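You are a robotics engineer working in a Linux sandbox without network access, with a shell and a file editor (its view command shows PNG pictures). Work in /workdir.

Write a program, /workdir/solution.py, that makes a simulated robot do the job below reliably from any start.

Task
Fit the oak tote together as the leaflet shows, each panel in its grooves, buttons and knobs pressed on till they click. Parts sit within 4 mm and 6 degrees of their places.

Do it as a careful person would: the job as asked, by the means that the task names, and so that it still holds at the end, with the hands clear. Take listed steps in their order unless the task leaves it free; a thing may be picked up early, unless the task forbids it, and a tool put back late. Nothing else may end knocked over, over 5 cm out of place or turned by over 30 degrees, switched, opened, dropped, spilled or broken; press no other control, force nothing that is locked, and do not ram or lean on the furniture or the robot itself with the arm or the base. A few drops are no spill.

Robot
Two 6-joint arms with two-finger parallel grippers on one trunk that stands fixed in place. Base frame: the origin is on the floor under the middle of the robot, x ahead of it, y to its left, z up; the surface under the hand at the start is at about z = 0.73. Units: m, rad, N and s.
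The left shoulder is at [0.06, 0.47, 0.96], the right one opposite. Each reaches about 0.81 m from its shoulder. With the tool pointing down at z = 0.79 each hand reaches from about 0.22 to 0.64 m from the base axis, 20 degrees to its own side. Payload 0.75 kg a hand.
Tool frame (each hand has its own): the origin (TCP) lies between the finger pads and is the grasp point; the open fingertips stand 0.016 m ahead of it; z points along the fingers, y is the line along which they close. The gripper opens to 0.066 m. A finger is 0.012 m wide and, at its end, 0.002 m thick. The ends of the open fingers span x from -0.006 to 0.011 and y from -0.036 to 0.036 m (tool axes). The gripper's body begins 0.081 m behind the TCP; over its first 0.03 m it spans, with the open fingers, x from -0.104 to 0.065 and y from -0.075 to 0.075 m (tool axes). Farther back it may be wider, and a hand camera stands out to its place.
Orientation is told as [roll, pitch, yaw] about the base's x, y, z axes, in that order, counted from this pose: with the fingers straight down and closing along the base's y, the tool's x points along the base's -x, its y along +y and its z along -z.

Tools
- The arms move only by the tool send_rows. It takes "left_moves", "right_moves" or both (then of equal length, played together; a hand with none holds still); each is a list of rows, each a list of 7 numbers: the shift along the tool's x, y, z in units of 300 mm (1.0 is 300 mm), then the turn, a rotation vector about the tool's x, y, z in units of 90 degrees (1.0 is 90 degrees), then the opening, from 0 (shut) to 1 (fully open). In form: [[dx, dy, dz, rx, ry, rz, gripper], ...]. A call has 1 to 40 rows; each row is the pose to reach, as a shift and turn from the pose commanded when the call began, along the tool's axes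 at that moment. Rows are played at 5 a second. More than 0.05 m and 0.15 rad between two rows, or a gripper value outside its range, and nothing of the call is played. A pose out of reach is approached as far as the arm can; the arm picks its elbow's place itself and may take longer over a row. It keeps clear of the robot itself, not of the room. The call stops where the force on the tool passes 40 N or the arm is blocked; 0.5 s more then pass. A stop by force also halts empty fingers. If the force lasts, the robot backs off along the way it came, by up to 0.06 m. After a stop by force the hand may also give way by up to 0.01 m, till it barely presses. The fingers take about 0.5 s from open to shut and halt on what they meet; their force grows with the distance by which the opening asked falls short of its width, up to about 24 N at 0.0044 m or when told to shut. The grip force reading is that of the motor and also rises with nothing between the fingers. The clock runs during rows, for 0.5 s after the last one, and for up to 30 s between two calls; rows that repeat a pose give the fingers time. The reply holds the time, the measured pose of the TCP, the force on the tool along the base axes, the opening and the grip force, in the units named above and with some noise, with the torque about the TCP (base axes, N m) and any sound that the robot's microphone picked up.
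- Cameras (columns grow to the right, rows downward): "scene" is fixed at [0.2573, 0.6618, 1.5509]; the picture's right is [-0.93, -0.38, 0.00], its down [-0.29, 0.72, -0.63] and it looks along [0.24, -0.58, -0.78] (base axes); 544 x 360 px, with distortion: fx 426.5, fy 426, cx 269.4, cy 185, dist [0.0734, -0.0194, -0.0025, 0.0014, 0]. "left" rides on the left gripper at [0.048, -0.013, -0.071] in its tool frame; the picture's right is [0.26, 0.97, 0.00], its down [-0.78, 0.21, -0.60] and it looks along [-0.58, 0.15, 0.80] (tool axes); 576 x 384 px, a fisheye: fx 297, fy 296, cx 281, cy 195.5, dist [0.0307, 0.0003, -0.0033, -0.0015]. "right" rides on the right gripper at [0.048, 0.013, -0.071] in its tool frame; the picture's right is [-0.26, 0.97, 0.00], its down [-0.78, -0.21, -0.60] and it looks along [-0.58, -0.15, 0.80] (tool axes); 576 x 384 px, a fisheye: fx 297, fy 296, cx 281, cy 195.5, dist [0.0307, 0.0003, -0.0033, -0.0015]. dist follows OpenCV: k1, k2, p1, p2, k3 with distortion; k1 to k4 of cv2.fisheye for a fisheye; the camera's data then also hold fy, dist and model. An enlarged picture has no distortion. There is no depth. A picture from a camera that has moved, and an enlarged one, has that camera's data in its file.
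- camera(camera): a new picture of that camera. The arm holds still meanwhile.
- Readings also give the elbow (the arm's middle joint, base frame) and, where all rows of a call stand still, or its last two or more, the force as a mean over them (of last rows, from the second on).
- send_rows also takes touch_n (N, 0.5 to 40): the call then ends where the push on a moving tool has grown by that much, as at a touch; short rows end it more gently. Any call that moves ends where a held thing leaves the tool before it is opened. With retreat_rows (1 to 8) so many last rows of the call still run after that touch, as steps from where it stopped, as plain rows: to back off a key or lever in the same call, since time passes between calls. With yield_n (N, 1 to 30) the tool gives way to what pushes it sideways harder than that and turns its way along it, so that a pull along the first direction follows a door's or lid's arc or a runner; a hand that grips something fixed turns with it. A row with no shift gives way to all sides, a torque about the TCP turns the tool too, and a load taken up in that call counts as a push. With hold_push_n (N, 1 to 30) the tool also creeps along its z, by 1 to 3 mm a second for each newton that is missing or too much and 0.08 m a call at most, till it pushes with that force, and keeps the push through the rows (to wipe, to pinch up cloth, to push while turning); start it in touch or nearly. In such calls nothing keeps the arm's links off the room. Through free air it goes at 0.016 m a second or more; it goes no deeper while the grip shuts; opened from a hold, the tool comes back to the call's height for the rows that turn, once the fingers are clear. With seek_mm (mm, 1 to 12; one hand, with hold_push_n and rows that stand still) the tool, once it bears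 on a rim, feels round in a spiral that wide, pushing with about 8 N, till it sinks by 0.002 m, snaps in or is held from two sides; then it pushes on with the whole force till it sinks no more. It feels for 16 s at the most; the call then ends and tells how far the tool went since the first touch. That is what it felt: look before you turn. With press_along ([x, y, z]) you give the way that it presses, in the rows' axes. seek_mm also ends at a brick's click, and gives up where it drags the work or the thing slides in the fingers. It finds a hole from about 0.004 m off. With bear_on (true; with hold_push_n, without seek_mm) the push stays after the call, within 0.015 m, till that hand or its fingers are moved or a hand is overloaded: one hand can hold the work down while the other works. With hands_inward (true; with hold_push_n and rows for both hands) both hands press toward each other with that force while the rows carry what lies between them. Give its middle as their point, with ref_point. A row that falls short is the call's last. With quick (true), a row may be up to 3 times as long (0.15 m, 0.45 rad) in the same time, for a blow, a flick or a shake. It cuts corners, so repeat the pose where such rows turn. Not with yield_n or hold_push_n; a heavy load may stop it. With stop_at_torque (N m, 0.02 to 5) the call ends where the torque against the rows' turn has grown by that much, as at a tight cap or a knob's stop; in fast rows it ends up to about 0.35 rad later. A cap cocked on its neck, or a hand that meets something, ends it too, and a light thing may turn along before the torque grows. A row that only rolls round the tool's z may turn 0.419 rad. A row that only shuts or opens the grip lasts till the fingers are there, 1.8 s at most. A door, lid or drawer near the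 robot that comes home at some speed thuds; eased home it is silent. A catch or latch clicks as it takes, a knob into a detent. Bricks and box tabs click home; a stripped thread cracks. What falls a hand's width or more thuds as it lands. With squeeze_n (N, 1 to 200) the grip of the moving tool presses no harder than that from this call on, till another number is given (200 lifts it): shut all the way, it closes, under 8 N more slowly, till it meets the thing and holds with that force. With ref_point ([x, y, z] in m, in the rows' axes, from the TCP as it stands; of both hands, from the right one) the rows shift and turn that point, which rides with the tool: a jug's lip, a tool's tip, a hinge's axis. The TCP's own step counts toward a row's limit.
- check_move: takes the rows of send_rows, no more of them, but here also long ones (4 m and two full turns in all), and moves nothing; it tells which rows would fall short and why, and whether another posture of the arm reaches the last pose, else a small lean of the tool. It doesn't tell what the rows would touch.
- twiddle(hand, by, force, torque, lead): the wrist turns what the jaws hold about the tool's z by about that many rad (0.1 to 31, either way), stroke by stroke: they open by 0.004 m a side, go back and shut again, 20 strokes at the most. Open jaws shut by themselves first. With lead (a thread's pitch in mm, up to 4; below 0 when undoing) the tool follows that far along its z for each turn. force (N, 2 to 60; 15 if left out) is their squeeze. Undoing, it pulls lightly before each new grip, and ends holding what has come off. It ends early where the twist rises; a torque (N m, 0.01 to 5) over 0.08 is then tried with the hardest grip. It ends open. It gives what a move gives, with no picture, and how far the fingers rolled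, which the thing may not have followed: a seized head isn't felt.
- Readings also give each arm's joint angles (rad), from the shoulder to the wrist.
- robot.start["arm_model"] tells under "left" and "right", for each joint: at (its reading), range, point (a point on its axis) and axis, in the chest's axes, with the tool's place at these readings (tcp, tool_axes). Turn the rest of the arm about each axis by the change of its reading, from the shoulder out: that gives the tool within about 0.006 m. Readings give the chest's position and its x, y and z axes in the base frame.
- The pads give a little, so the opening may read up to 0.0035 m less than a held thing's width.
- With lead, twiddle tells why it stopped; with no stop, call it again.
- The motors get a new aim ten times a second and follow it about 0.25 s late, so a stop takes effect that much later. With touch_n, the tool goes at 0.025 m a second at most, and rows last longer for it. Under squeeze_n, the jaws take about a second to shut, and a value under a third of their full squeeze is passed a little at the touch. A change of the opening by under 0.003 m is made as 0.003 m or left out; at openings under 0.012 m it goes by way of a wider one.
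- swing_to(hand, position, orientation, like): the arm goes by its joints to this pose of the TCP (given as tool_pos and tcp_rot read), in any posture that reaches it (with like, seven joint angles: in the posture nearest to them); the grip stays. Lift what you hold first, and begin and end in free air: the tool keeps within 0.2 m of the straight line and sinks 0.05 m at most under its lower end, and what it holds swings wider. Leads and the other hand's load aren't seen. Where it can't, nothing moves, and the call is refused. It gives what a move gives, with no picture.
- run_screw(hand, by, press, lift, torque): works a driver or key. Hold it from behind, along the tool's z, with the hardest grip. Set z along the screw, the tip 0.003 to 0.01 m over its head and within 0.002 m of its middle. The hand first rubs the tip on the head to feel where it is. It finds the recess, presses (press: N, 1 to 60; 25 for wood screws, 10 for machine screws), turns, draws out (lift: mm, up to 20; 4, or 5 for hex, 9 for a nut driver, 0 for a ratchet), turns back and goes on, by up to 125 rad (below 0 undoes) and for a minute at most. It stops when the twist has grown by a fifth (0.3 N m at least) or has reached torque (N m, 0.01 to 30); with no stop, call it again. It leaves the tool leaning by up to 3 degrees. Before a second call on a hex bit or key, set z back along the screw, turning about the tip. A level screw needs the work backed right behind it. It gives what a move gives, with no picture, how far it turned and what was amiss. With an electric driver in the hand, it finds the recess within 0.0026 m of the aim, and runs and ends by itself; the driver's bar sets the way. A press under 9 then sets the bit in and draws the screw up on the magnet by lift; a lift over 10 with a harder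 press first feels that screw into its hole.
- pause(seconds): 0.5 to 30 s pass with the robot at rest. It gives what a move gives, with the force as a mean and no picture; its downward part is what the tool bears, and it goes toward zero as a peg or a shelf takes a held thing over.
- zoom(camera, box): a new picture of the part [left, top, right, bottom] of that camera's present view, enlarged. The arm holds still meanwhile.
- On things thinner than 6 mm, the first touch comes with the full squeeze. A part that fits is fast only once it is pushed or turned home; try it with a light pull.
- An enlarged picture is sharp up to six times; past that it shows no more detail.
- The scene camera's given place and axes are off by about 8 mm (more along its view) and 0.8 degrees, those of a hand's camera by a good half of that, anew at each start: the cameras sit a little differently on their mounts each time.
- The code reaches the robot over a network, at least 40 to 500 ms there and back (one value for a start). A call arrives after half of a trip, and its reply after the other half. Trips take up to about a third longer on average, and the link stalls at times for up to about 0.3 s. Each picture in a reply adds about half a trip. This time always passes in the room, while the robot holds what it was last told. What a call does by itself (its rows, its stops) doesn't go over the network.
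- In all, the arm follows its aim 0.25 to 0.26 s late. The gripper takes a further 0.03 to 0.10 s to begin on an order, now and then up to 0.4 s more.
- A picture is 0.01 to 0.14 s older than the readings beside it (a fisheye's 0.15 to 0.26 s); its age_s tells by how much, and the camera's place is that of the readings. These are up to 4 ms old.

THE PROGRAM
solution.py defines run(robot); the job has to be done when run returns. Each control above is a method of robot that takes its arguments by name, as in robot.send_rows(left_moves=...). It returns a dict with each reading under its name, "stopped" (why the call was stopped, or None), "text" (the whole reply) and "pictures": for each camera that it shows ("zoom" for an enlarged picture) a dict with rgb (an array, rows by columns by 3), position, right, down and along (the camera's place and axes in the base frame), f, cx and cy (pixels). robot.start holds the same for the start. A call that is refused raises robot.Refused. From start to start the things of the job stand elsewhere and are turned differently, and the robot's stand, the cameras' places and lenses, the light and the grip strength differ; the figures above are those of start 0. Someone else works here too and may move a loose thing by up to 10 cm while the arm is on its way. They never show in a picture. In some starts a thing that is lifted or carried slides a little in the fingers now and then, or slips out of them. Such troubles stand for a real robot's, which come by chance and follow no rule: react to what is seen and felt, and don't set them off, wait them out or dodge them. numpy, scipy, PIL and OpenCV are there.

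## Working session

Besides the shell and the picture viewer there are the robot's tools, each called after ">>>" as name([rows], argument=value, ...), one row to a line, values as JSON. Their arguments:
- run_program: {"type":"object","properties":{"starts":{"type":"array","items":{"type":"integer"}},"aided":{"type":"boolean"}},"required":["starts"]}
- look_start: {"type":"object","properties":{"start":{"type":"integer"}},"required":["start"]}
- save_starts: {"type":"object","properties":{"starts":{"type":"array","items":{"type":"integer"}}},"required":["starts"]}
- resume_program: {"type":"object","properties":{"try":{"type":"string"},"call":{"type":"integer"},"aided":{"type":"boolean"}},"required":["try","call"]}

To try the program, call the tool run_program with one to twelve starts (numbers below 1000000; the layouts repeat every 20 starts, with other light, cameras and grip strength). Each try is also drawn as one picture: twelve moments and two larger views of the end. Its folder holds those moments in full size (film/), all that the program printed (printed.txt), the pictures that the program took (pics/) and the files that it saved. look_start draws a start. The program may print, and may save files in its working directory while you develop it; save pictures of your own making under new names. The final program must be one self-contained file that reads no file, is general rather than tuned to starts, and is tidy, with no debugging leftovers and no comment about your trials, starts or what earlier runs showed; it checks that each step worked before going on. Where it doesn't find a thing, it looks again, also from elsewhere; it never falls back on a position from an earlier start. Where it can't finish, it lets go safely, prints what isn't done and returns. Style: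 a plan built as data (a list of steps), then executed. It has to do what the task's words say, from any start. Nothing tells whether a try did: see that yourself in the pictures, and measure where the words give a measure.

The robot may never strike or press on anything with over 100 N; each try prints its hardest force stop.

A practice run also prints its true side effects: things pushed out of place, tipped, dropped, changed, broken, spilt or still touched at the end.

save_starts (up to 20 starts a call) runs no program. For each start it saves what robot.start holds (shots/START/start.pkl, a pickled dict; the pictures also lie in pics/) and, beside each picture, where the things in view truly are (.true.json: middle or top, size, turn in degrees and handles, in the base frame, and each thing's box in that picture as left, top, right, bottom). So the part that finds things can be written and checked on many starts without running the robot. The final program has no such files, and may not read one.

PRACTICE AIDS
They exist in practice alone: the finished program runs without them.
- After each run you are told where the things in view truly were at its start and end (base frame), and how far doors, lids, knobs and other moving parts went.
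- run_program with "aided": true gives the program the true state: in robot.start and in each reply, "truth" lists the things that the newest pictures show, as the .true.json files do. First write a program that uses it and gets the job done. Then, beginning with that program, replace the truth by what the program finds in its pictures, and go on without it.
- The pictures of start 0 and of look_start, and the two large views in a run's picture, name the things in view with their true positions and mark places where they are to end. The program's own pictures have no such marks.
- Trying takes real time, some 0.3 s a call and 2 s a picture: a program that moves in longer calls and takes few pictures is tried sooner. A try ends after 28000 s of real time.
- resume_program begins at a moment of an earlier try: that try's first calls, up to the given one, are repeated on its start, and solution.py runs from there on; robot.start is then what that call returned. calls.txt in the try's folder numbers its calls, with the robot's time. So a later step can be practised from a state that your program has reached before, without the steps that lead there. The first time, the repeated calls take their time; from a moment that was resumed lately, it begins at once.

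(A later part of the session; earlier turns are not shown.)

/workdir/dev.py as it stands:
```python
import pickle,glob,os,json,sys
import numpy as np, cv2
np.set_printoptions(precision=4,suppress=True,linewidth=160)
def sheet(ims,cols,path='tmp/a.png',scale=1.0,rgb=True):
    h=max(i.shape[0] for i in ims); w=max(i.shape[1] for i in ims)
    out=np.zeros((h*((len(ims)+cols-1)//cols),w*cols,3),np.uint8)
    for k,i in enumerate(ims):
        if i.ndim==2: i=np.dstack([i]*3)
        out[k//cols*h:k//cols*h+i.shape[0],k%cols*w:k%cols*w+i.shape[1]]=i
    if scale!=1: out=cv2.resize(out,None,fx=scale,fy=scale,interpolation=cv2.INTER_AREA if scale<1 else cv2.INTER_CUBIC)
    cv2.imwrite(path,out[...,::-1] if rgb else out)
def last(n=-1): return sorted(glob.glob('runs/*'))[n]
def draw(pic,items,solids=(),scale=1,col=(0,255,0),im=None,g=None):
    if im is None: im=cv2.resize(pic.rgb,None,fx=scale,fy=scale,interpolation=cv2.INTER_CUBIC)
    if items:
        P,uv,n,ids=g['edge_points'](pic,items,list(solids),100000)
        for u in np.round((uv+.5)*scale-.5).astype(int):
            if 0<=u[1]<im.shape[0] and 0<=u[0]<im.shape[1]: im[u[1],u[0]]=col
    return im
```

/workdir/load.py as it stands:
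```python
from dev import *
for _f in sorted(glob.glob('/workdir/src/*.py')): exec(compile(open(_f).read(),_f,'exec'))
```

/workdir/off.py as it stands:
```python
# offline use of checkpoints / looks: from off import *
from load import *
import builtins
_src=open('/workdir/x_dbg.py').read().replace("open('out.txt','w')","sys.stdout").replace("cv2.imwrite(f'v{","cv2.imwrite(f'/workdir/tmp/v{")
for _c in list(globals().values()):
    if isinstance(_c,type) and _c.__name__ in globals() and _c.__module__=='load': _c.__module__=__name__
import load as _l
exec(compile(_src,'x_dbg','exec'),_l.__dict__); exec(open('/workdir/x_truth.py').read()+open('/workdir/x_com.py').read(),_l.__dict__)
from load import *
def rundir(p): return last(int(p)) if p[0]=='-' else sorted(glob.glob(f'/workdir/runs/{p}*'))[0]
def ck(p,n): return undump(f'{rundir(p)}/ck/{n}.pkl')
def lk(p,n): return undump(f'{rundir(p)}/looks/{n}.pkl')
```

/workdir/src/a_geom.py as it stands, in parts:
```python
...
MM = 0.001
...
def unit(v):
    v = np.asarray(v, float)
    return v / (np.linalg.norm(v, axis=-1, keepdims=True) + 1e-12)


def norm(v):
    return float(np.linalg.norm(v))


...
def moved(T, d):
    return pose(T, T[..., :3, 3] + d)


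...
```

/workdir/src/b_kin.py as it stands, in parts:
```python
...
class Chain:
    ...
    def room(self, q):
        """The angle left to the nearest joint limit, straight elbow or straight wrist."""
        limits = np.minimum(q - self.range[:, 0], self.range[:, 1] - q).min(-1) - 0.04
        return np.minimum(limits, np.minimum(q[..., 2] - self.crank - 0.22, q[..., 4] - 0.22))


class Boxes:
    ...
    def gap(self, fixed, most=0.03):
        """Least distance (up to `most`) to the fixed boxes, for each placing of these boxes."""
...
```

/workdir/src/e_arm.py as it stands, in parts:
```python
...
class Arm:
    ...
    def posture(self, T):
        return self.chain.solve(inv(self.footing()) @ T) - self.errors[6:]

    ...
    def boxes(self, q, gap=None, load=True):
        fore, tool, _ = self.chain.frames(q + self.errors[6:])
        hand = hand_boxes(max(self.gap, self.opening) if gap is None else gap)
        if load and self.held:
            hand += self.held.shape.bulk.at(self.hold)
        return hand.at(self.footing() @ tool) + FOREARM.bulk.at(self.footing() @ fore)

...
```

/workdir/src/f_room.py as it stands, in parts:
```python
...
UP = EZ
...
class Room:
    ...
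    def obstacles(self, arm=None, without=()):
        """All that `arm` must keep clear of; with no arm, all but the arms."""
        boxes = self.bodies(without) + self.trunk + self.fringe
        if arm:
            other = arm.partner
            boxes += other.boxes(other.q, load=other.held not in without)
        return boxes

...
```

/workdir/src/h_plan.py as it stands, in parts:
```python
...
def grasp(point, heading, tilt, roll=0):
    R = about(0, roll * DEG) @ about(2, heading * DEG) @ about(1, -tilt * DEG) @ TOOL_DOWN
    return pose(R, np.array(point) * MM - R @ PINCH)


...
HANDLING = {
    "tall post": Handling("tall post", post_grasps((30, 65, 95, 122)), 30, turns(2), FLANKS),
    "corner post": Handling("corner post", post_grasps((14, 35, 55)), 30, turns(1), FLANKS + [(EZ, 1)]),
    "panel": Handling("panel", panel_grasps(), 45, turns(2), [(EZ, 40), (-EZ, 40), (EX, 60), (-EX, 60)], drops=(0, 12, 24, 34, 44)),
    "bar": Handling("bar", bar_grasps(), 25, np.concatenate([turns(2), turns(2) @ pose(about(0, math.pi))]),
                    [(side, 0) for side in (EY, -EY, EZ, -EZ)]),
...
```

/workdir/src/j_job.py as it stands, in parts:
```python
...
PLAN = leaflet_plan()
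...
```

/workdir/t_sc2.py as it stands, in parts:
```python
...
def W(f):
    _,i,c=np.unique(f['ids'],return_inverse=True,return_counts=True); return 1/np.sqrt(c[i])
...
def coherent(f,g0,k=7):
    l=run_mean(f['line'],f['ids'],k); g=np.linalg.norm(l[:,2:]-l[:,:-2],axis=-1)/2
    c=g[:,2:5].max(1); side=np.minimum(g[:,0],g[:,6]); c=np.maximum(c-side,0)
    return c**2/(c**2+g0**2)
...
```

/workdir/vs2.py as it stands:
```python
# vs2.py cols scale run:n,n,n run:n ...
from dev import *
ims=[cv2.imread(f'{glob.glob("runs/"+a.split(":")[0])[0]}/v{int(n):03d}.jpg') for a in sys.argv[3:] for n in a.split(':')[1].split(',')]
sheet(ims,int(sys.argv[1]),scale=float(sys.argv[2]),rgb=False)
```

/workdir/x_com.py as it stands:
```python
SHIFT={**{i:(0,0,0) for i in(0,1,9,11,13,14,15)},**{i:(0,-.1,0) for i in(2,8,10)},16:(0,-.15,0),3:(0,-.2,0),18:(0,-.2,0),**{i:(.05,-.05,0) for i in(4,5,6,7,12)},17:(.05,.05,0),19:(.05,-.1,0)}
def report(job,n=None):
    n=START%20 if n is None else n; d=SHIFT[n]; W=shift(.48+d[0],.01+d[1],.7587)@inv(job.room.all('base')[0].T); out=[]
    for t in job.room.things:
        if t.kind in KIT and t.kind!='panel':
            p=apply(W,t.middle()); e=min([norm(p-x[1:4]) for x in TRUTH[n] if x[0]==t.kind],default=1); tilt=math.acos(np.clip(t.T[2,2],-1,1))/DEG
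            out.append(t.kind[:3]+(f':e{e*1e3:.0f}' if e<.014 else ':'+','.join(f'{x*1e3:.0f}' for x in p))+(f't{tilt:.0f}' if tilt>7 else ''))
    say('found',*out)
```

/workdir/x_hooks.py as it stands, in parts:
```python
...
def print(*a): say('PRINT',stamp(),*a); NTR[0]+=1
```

```bash
cd /workdir; ls start0/pics shots/19 shots/19/pics; head -c 1500 shots/19/pics/*scene.true.json
```

```text
shots/19:
pics
start.pkl

shots/19/pics:
000_left.json
000_left.png
000_left.true.json
000_right.json
000_right.png
000_right.true.json
000_scene.json
000_scene.png
000_scene.true.json

start0/pics:
000_left.json
000_left.png
000_right.json
000_right.png
000_scene.json
000_scene.png
{"time_s": 0.0, "things": [{"name": "corner post", "centre": [0.633, 0.285, 0.787], "size": [0.026, 0.026, 0.097], "yaw": -86.0, "tilt": 0, "foot_top_z": [0.739, 0.836]}, {"name": "corner post", "centre": [0.331, -0.032, 0.787], "size": [0.026, 0.026, 0.097], "yaw": -175.0, "tilt": 0, "foot_top_z": [0.739, 0.836], "box": [176, 184, 193, 217]}, {"name": "corner post", "centre": [0.657, 0.138, 0.787], "size": [0.026, 0.026, 0.097], "yaw": 110.0, "tilt": 0, "foot_top_z": [0.739, 0.836], "box": [262, 130, 273, 157]}, {"name": "corner post", "centre": [0.618, 0.084, 0.787], "size": [0.026, 0.026, 0.097], "yaw": -143.0, "tilt": 0, "foot_top_z": [0.739, 0.836], "box": [258, 140, 269, 169]}, {"name": "tall post", "centre": [0.57, 0.125, 0.835], "size": [0.026, 0.026, 0.185], "yaw": -90.0, "tilt": 0, "foot_top_z": [0.743, 0.928], "box": [237, 109, 250, 162]}, {"name": "tall post", "centre": [0.57, 0.191, 0.835], "size": [0.026, 0.026, 0.185], "yaw": -90.0, "tilt": 0, "foot_top_z": [0.743, 0.928], "box": [229, 101, 240, 153]}, {"name": "ply panel", "centre": [0.385, -0.33, 0.778], "size": [0.101, 0.006, 0.071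], "yaw": -90.0, "tilt": 0, "foot_top_z": [0.743, 0.814], "box": [242, 246, 265, 304]}, {"name": "ply panel", "centre": [0.431, -0.33, 0.778], "size": [0.101, 0.006, 0.071], "yaw": -90.0, "tilt": 0, "foot_top_z": [0.743, 0.814], "box": [261, 240, 286, 295]}, {"name": "ply panel", "centre": [0.477, -0.33, 0.778], "size": [0.101, 0.006, 0.071], "yaw": -90.0, "tilt": 0, "foot_top_z": 
```

View /workdir/runs/029_start39/pics/000_scene.png

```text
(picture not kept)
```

```bash
cd /workdir && export OMP_NUM_THREADS=1 OPENBLAS_NUM_THREADS=1 && cat > t_1.py <<'E'
from off import *
job=ck('028_start39',489); step=PLAN[6]; room=job.room
np.set_printoptions(precision=2,suppress=True,linewidth=200)
arm=room.arms[0]; c=arm.chain; print(c.range,c.crank,c.upper,c.fore,c.hand,c.shoulder)
goal=job.tote['base'].T@step.place; how=HANDLING['panel']; obst=room.obstacles()
for t in (55,60,65,70,75,80,85,90):
  for x,z in ((40,25),(46,29)):
    G=grasp((x,0,z),180,t); T=moved(goal@G,np.outer([44,100,152],UP*MM)); q=arm.posture(T)
    print(t,x,z,arm.chain.room(q),(np.linalg.norm(T[:,:3,3]-c.hand*T[:,:3,2]-c.shoulder,axis=1)-c.upper-c.fore)*1e3,q[0],arm.boxes(q[0],.024,False).gap(obst)*1e3)
E
python t_1.py; for s in 24 25 26 27; do grep -A14 "STEP [68] " runs/027_start$s/out.txt | grep " fit " | cut -c1-120; done;  grep -A14 "STEP [67] " runs/028_start37/out.txt | grep " fit "
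```

```text
[[-3.05  3.05]
 [-1.82  1.22]
 [ 0.03  3.11]
 [-3.05  3.05]
 [-1.83  2.2 ]
 [-3.05  3.05]] 0.19601776348713146 0.30583856852921604 0.30003803092274817 0.19971534743228922 [0.06 0.47 0.96]
55 40 25 [-0.22 -0.22 -0.22] [ 4.37  9.16 18.09] [ 0.51  1.33  0.2   0.89  1.18 -1.29] 17.007943702567033
55 46 29 [-0.22 -0.22 -0.22] [ 1.71  6.88 16.18] [ 0.5   1.33  0.2   0.89  1.19 -1.29] 18.64994859178706
60 40 25 [-0.1  -0.22 -0.22] [-0.71  2.74 10.49] [ 0.49  1.28  0.35  1.02  1.11 -1.43] 17.245517328096547
60 46 29 [-0.05 -0.12 -0.22] [-3.39  0.43  8.55] [ 0.48  1.23  0.44  1.04  1.1  -1.47] 19.40577136594071
65 40 25 [-0.07  0.   -0.22] [-4.67 -2.68  3.79] [ 0.48  1.25  0.47  1.16  1.07 -1.56] 14.932517281117637
65 46 29 [-0.03  0.04 -0.22] [-7.39 -5.02  1.82] [ 0.47  1.21  0.53  1.17  1.07 -1.59] 18.932517281117644
70 40 25 [-0.07  0.02 -0.01] [-7.46 -7.   -1.91] [ 0.47  1.25  0.53  1.29  1.06 -1.68] 12.686243071581195
70 46 29 [-0.03  0.05  0.04] [-10.24  -9.4   -3.95] [ 0.46  1.22  0.58  1.3   1.06 -1.7 ] 16.686243071581536
75 40 25 [-0.08  0.02  0.08] [ -9.04 -10.19  -6.56] [ 0.46  1.26  0.56  1.41  1.07 -1.77] 10.523790202558652
75 46 29 [-0.05  0.05  0.11] [-11.88 -12.66  -8.67] [ 0.45  1.23  0.61  1.42  1.07 -1.8 ] 14.523790202558322
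80 40 25 [-0.11  0.01  0.08] [ -9.39 -12.2  -10.08] [ 0.45  1.29  0.57  1.52  1.09 -1.86] 8.461616246107008
80 46 29 [-0.08  0.04  0.11] [-12.32 -14.75 -12.28] [ 0.44  1.26  0.62  1.53  1.1  -1.88] 12.461616246107116
85 40 25 [-0.15 -0.01  0.07] [ -8.51 -13.   -12.44] [ 0.45  1.33  0.55  1.63  1.11 -1.92] 6.9722390040419295
85 46 29 [-0.11  0.01  0.1 ] [-11.52 -15.65 -14.74] [ 0.44  1.3   0.6   1.63  1.12 -1.94] 10.515415591210209
90 40 25 [-0.2  -0.05  0.05] [ -6.41 -12.57 -13.59] [ 0.45  1.38  0.51  1.72  1.14 -1.97] 6.547000840886196
90 46 29 [-0.16 -0.02  0.07] [ -9.52 -15.33 -16.01] [ 0.44  1.34  0.57  1.73  1.16 -1.99] 8.700000000000093
[430 t818 cpu79] fit left p[ 1. 41. 15.] az-91 t55 drop 34 room 0.06
[534 t980 cpu93] fit left p[-0. -1. 17.] az-90 t24 drop 0 room 0.27
[455 t809 cpu71] fit left p[-1. 29. 16.] az-89 t57 drop 34 room 0.11
[556 t973 cpu84] fit left p[ 0. -0. 15.] az-89 t24 drop 0 room 0.32
[549 t977 cpu103] fit left p[ 0. 28. 15.] az-90 t55 drop 34 room 0.10
[652 t1145 cpu116] fit left p[-0. -1. 16.] az-90 t24 drop 0 room 0.30
[403 t893 cpu86] fit left p[ 1. 29. 15.] az-91 t55 drop 34 room 0.05
[490 t1062 cpu98] fit left p[-0. -0. 16.] az-89 t25 drop 0 room 0.32
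[376 t921 cpu117] fit left p[-0. 28. 24.] az-90 t46 drop 24 room 0.27
[425 t1012 cpu122] fit right p[  0. -39.  26.] az91 t65 drop 44 room 0.04
```

```bash
cd /workdir && ls runs/028_start32/film | head -20; sed -n 76,110p runs/028_start32/calls.txt | cut -c1-110; python - <<'E'
from dev import *
fs=sorted(glob.glob('runs/028_start32/film/*'))
ims=[cv2.imread(f) for f in fs]; print([i.shape for i in ims][:2])
sheet([cv2.resize(i[int(i.shape[0]*.25):int(i.shape[0]*.85),int(i.shape[1]*.25):int(i.shape[1]*.7)],None,fx=2,fy=2,interpolation=cv2.INTER_CUBIC) for i in ims[2:8]],3,scale=1,rgb=False)
E
```

```text
00_0s.png
01_27s.png
02_51s.png
03_84s.png
04_123s.png
05_185s.png
06_257s.png
07_323s.png
08_404s.png
09_507s.png
10_630s.png
11_773s.png
76 205.9 s zoom
77 215.3 s send_rows
78 215.3 s zoom
79 218.9 s send_rows
80 220.3 s send_rows
81 221.2 s send_rows
82 222.4 s send_rows
83 223.6 s send_rows
84 224.6 s send_rows
85 226.8 s send_rows
86 228.6 s send_rows
87 236.4 s send_rows
88 236.5 s zoom
89 238.6 s send_rows
90 240.4 s send_rows
91 242.2 s send_rows
92 244.1 s send_rows
93 244.2 s zoom
94 251.7 s send_rows
95 256.8 s send_rows
96 261.8 s send_rows
97 261.9 s zoom
98 264.3 s send_rows
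99 270.1 s send_rows
100 270.2 s zoom
101 272.3 s send_rows
102 274.1 s send_rows
103 275.1 s send_rows
104 276.1 s send_rows
105 277.8 s send_rows
106 279.2 s send_rows
107 280.2 s send_rows
108 282.6 s send_rows
109 282.6 s zoom
110 289.7 s send_rows
[(400, 640, 3), (400, 640, 3)]
```

View /workdir/tmp/a.png

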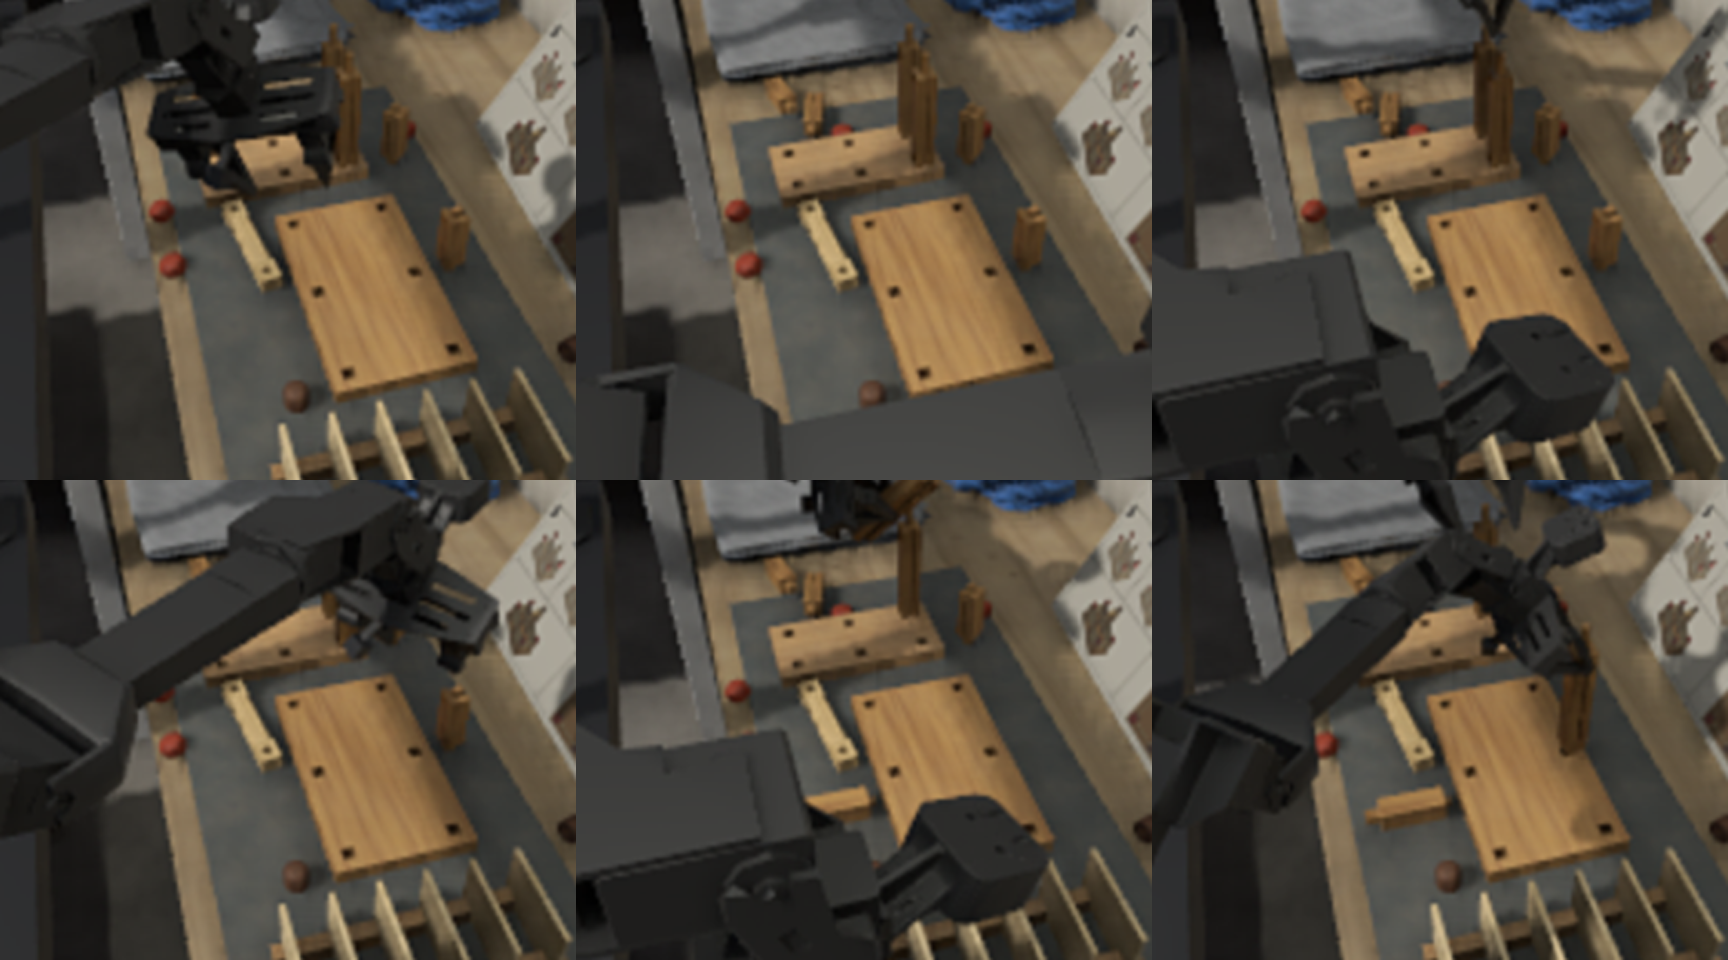

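```bash
cd /workdir && export OMP_NUM_THREADS=1 OPENBLAS_NUM_THREADS=1 && python vs2.py 3 1 028_start32:4,5,6; sed -n '/set down right at \[342/,/pick left tall/p' runs/028_start32/out.txt | cut -c1-200; grep -h -A3 "set down" runs/02[78]_start*/out.txt | grep -E "let go" | awk '$7>753' | wc -l
```

```text
[76 t206 cpu64] set down right at [342. -68. 755.]  
  hold v6  [ 0.9  0.  -1.   0.1 -0.2 -0. ] 0.50/24 0.50/24 0.50/24 gap 25.5
  let go at [344.3 -66.9 756.2] [-0.  -0.5] F[-3.8, -6.7, 7.4] gap 25.5
[85 t227 cpu66] CHECKPOINT far tall post
[85 t227 cpu67] pick left tall post [561. 172. 758.] p[ 0.  0. 65.] az-90 t78   room 0.36
47
```

View /workdir/tmp/a.png

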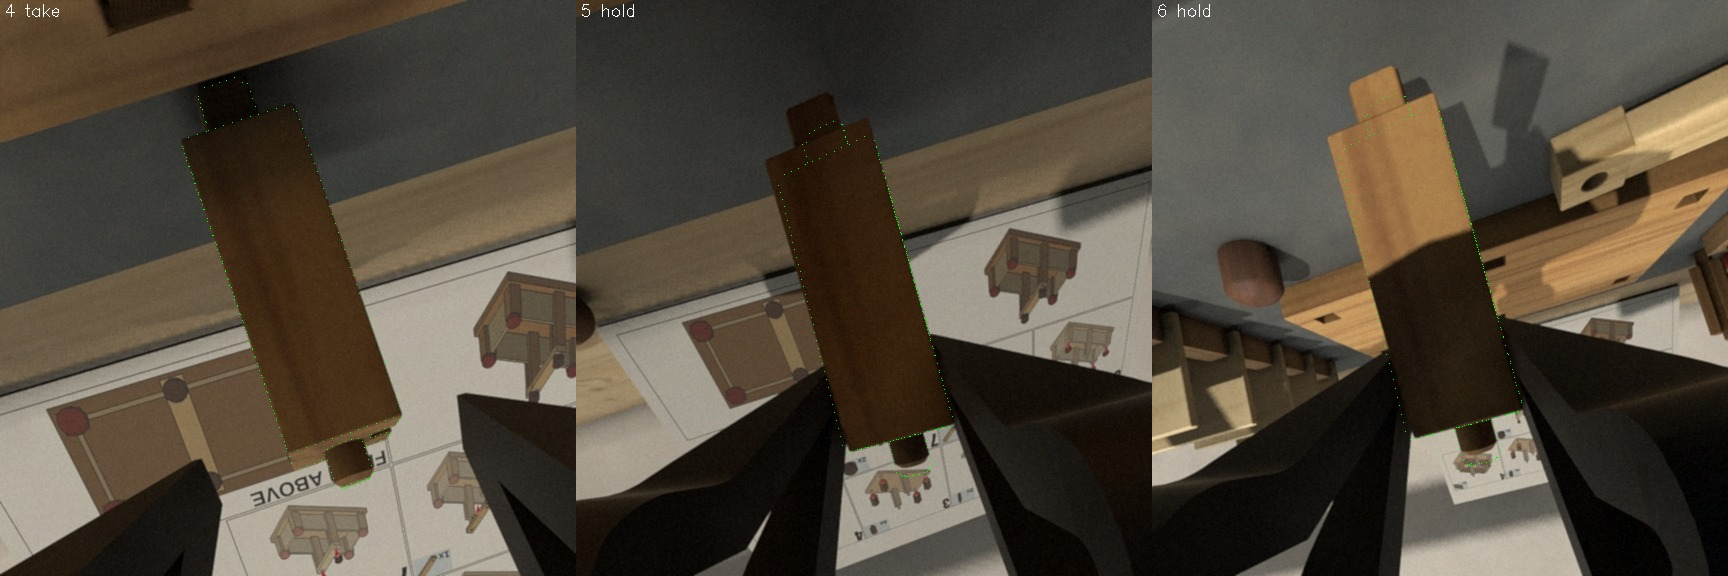

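```bash
cd /workdir && export OMP_NUM_THREADS=1 OPENBLAS_NUM_THREADS=1 && sed -n 1,22p src/a_geom.py; sed -n 22,113p src/d_kit.py | grep -n "Shape(" ; cat > t_sc4.py <<'E'
from t_sc2 import *
from scipy.spatial import cKDTree
def mult(f,r=9,d=2):
    uv,ids=f['uv'],f['ids']; n=np.zeros_like(uv)
    for k in np.unique(ids):
        m=np.flatnonzero(ids==k)
        if len(m)>1: t=unit(np.gradient(uv[m],axis=0)); n[m]=t[:,::-1]*(1,-1)
    near=(cdist(uv,uv)<r)&(np.abs(n@uv.T-np.sum(n*uv,1)[:,None])<d)&(np.abs(n@n.T)>.97)
    return np.maximum((near@(ids[:,None]==np.unique(ids))).sum(1),1)
S={'now':lambda f:W(f)@(f['agree']-.2),'m':lambda f:W(f)/mult(f)@(f['agree']-.2),'m3':lambda f:W(f)/mult(f,9,3)@(f['agree']-.2),'m.3':lambda f:W(f)/mult(f)@(f['agree']-.3),'mcoh':lambda f:W(f)/mult(f)@(coherent(f,.02)-.3),'mboth':lambda f:W(f)/mult(f)@(coherent(f,.015)*f['agree']-.15)}
for name,fn in S.items():
    bad=[]; marg=[]
    for st,n,kind,rows in D:
        if kind=='panel' or f'{st}/{n}' in('32/101','35/77','35/79','39/52','32/6'): continue
        v=[fn(r['f']) if r['f'] else -99 for r in rows]
        near=max(x for x,r in zip(v,rows) if r['slip']<.9); far=[(x,r) for x,r in zip(v,rows) if r['slip']>1.2]
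        if far: marg.append(max(x for x,_ in far)/near)
        if far and max(x for x,_ in far)>near: bad.append(f'{st}/{n}{kind[0]}:{max(x for x,_ in far)/near:.2f}')
    print(name,len(bad),np.percentile(marg,[50,75,90,95]).round(2),*bad)
E
python t_sc4.py
```

```text
import itertools
import math
from collections import Counter

import cv2
import numpy as np
from scipy import ndimage
from scipy.linalg import block_diag
from scipy.sparse.csgraph import dijkstra
from scipy.spatial import ConvexHull
from scipy.spatial.distance import cdist
from scipy.spatial.transform import Rotation

# --------------------------------------------------------------------------------------
# Poses (4 x 4 matrices, metres) and cameras
# --------------------------------------------------------------------------------------
EX, EY, EZ = np.eye(3)
MM = 0.001
DEG = math.pi / 180
TOOL_DOWN = np.diag([-1.0, 1.0, -1.0])


2:    shape, outline = Shape(2 * MM), []
20:    shape, (x, y, z) = Shape(2 * MM), BAR_HALF
32:    shape, (r, h) = Shape(1.5 * MM).lathe(profile).ring(0, 0, 0, CAP_HOLE), profile.max(0)
41:    shape = Shape(4 * MM).block((-half[0], -half[1], -BOARD), (half[0], half[1], 0))
50:    shape, half = Shape(2 * MM), PANEL_HALF[[1, 0, 2]]
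63:    shape, corners = Shape(5 * MM), [(0, -0.21, 0), (0, 0.21, 0), (0, 0.21, 0.297), (0, -0.21, 0.297)]
71:    "mat": Shape(5 * MM).loop(square(0, 0, *MAT_HALF), 0).core((*-MAT_HALF, -MAT), (*MAT_HALF, 0)).fill(
80:    "panel": Shape(3 * MM).block(-PANEL_HALF, PANEL_HALF),
now 6 [0.6 0.8 0.9 1. ] 32/100c:1.06 34/222b:1.12 35/78c:1.18 36/213b:1.00 39/2t:1.08 39/51c:1.07
m 2 [0.4 0.6 0.7 0.8] 32/5c:1.05 34/222b:1.16
m3 2 [0.4 0.6 0.7 0.8] 32/5c:1.05 34/222b:1.16
m.3 2 [0.2 0.4 0.6 0.7] 32/5c:1.21 34/222b:1.53
mcoh 3 [0.6 0.7 0.9 1. ] 31/197b:1.00 32/5c:1.14 35/192b:1.03
mboth 2 [0.5 0.6 0.7 0.8] 32/5c:1.17 34/222b:1.15
```

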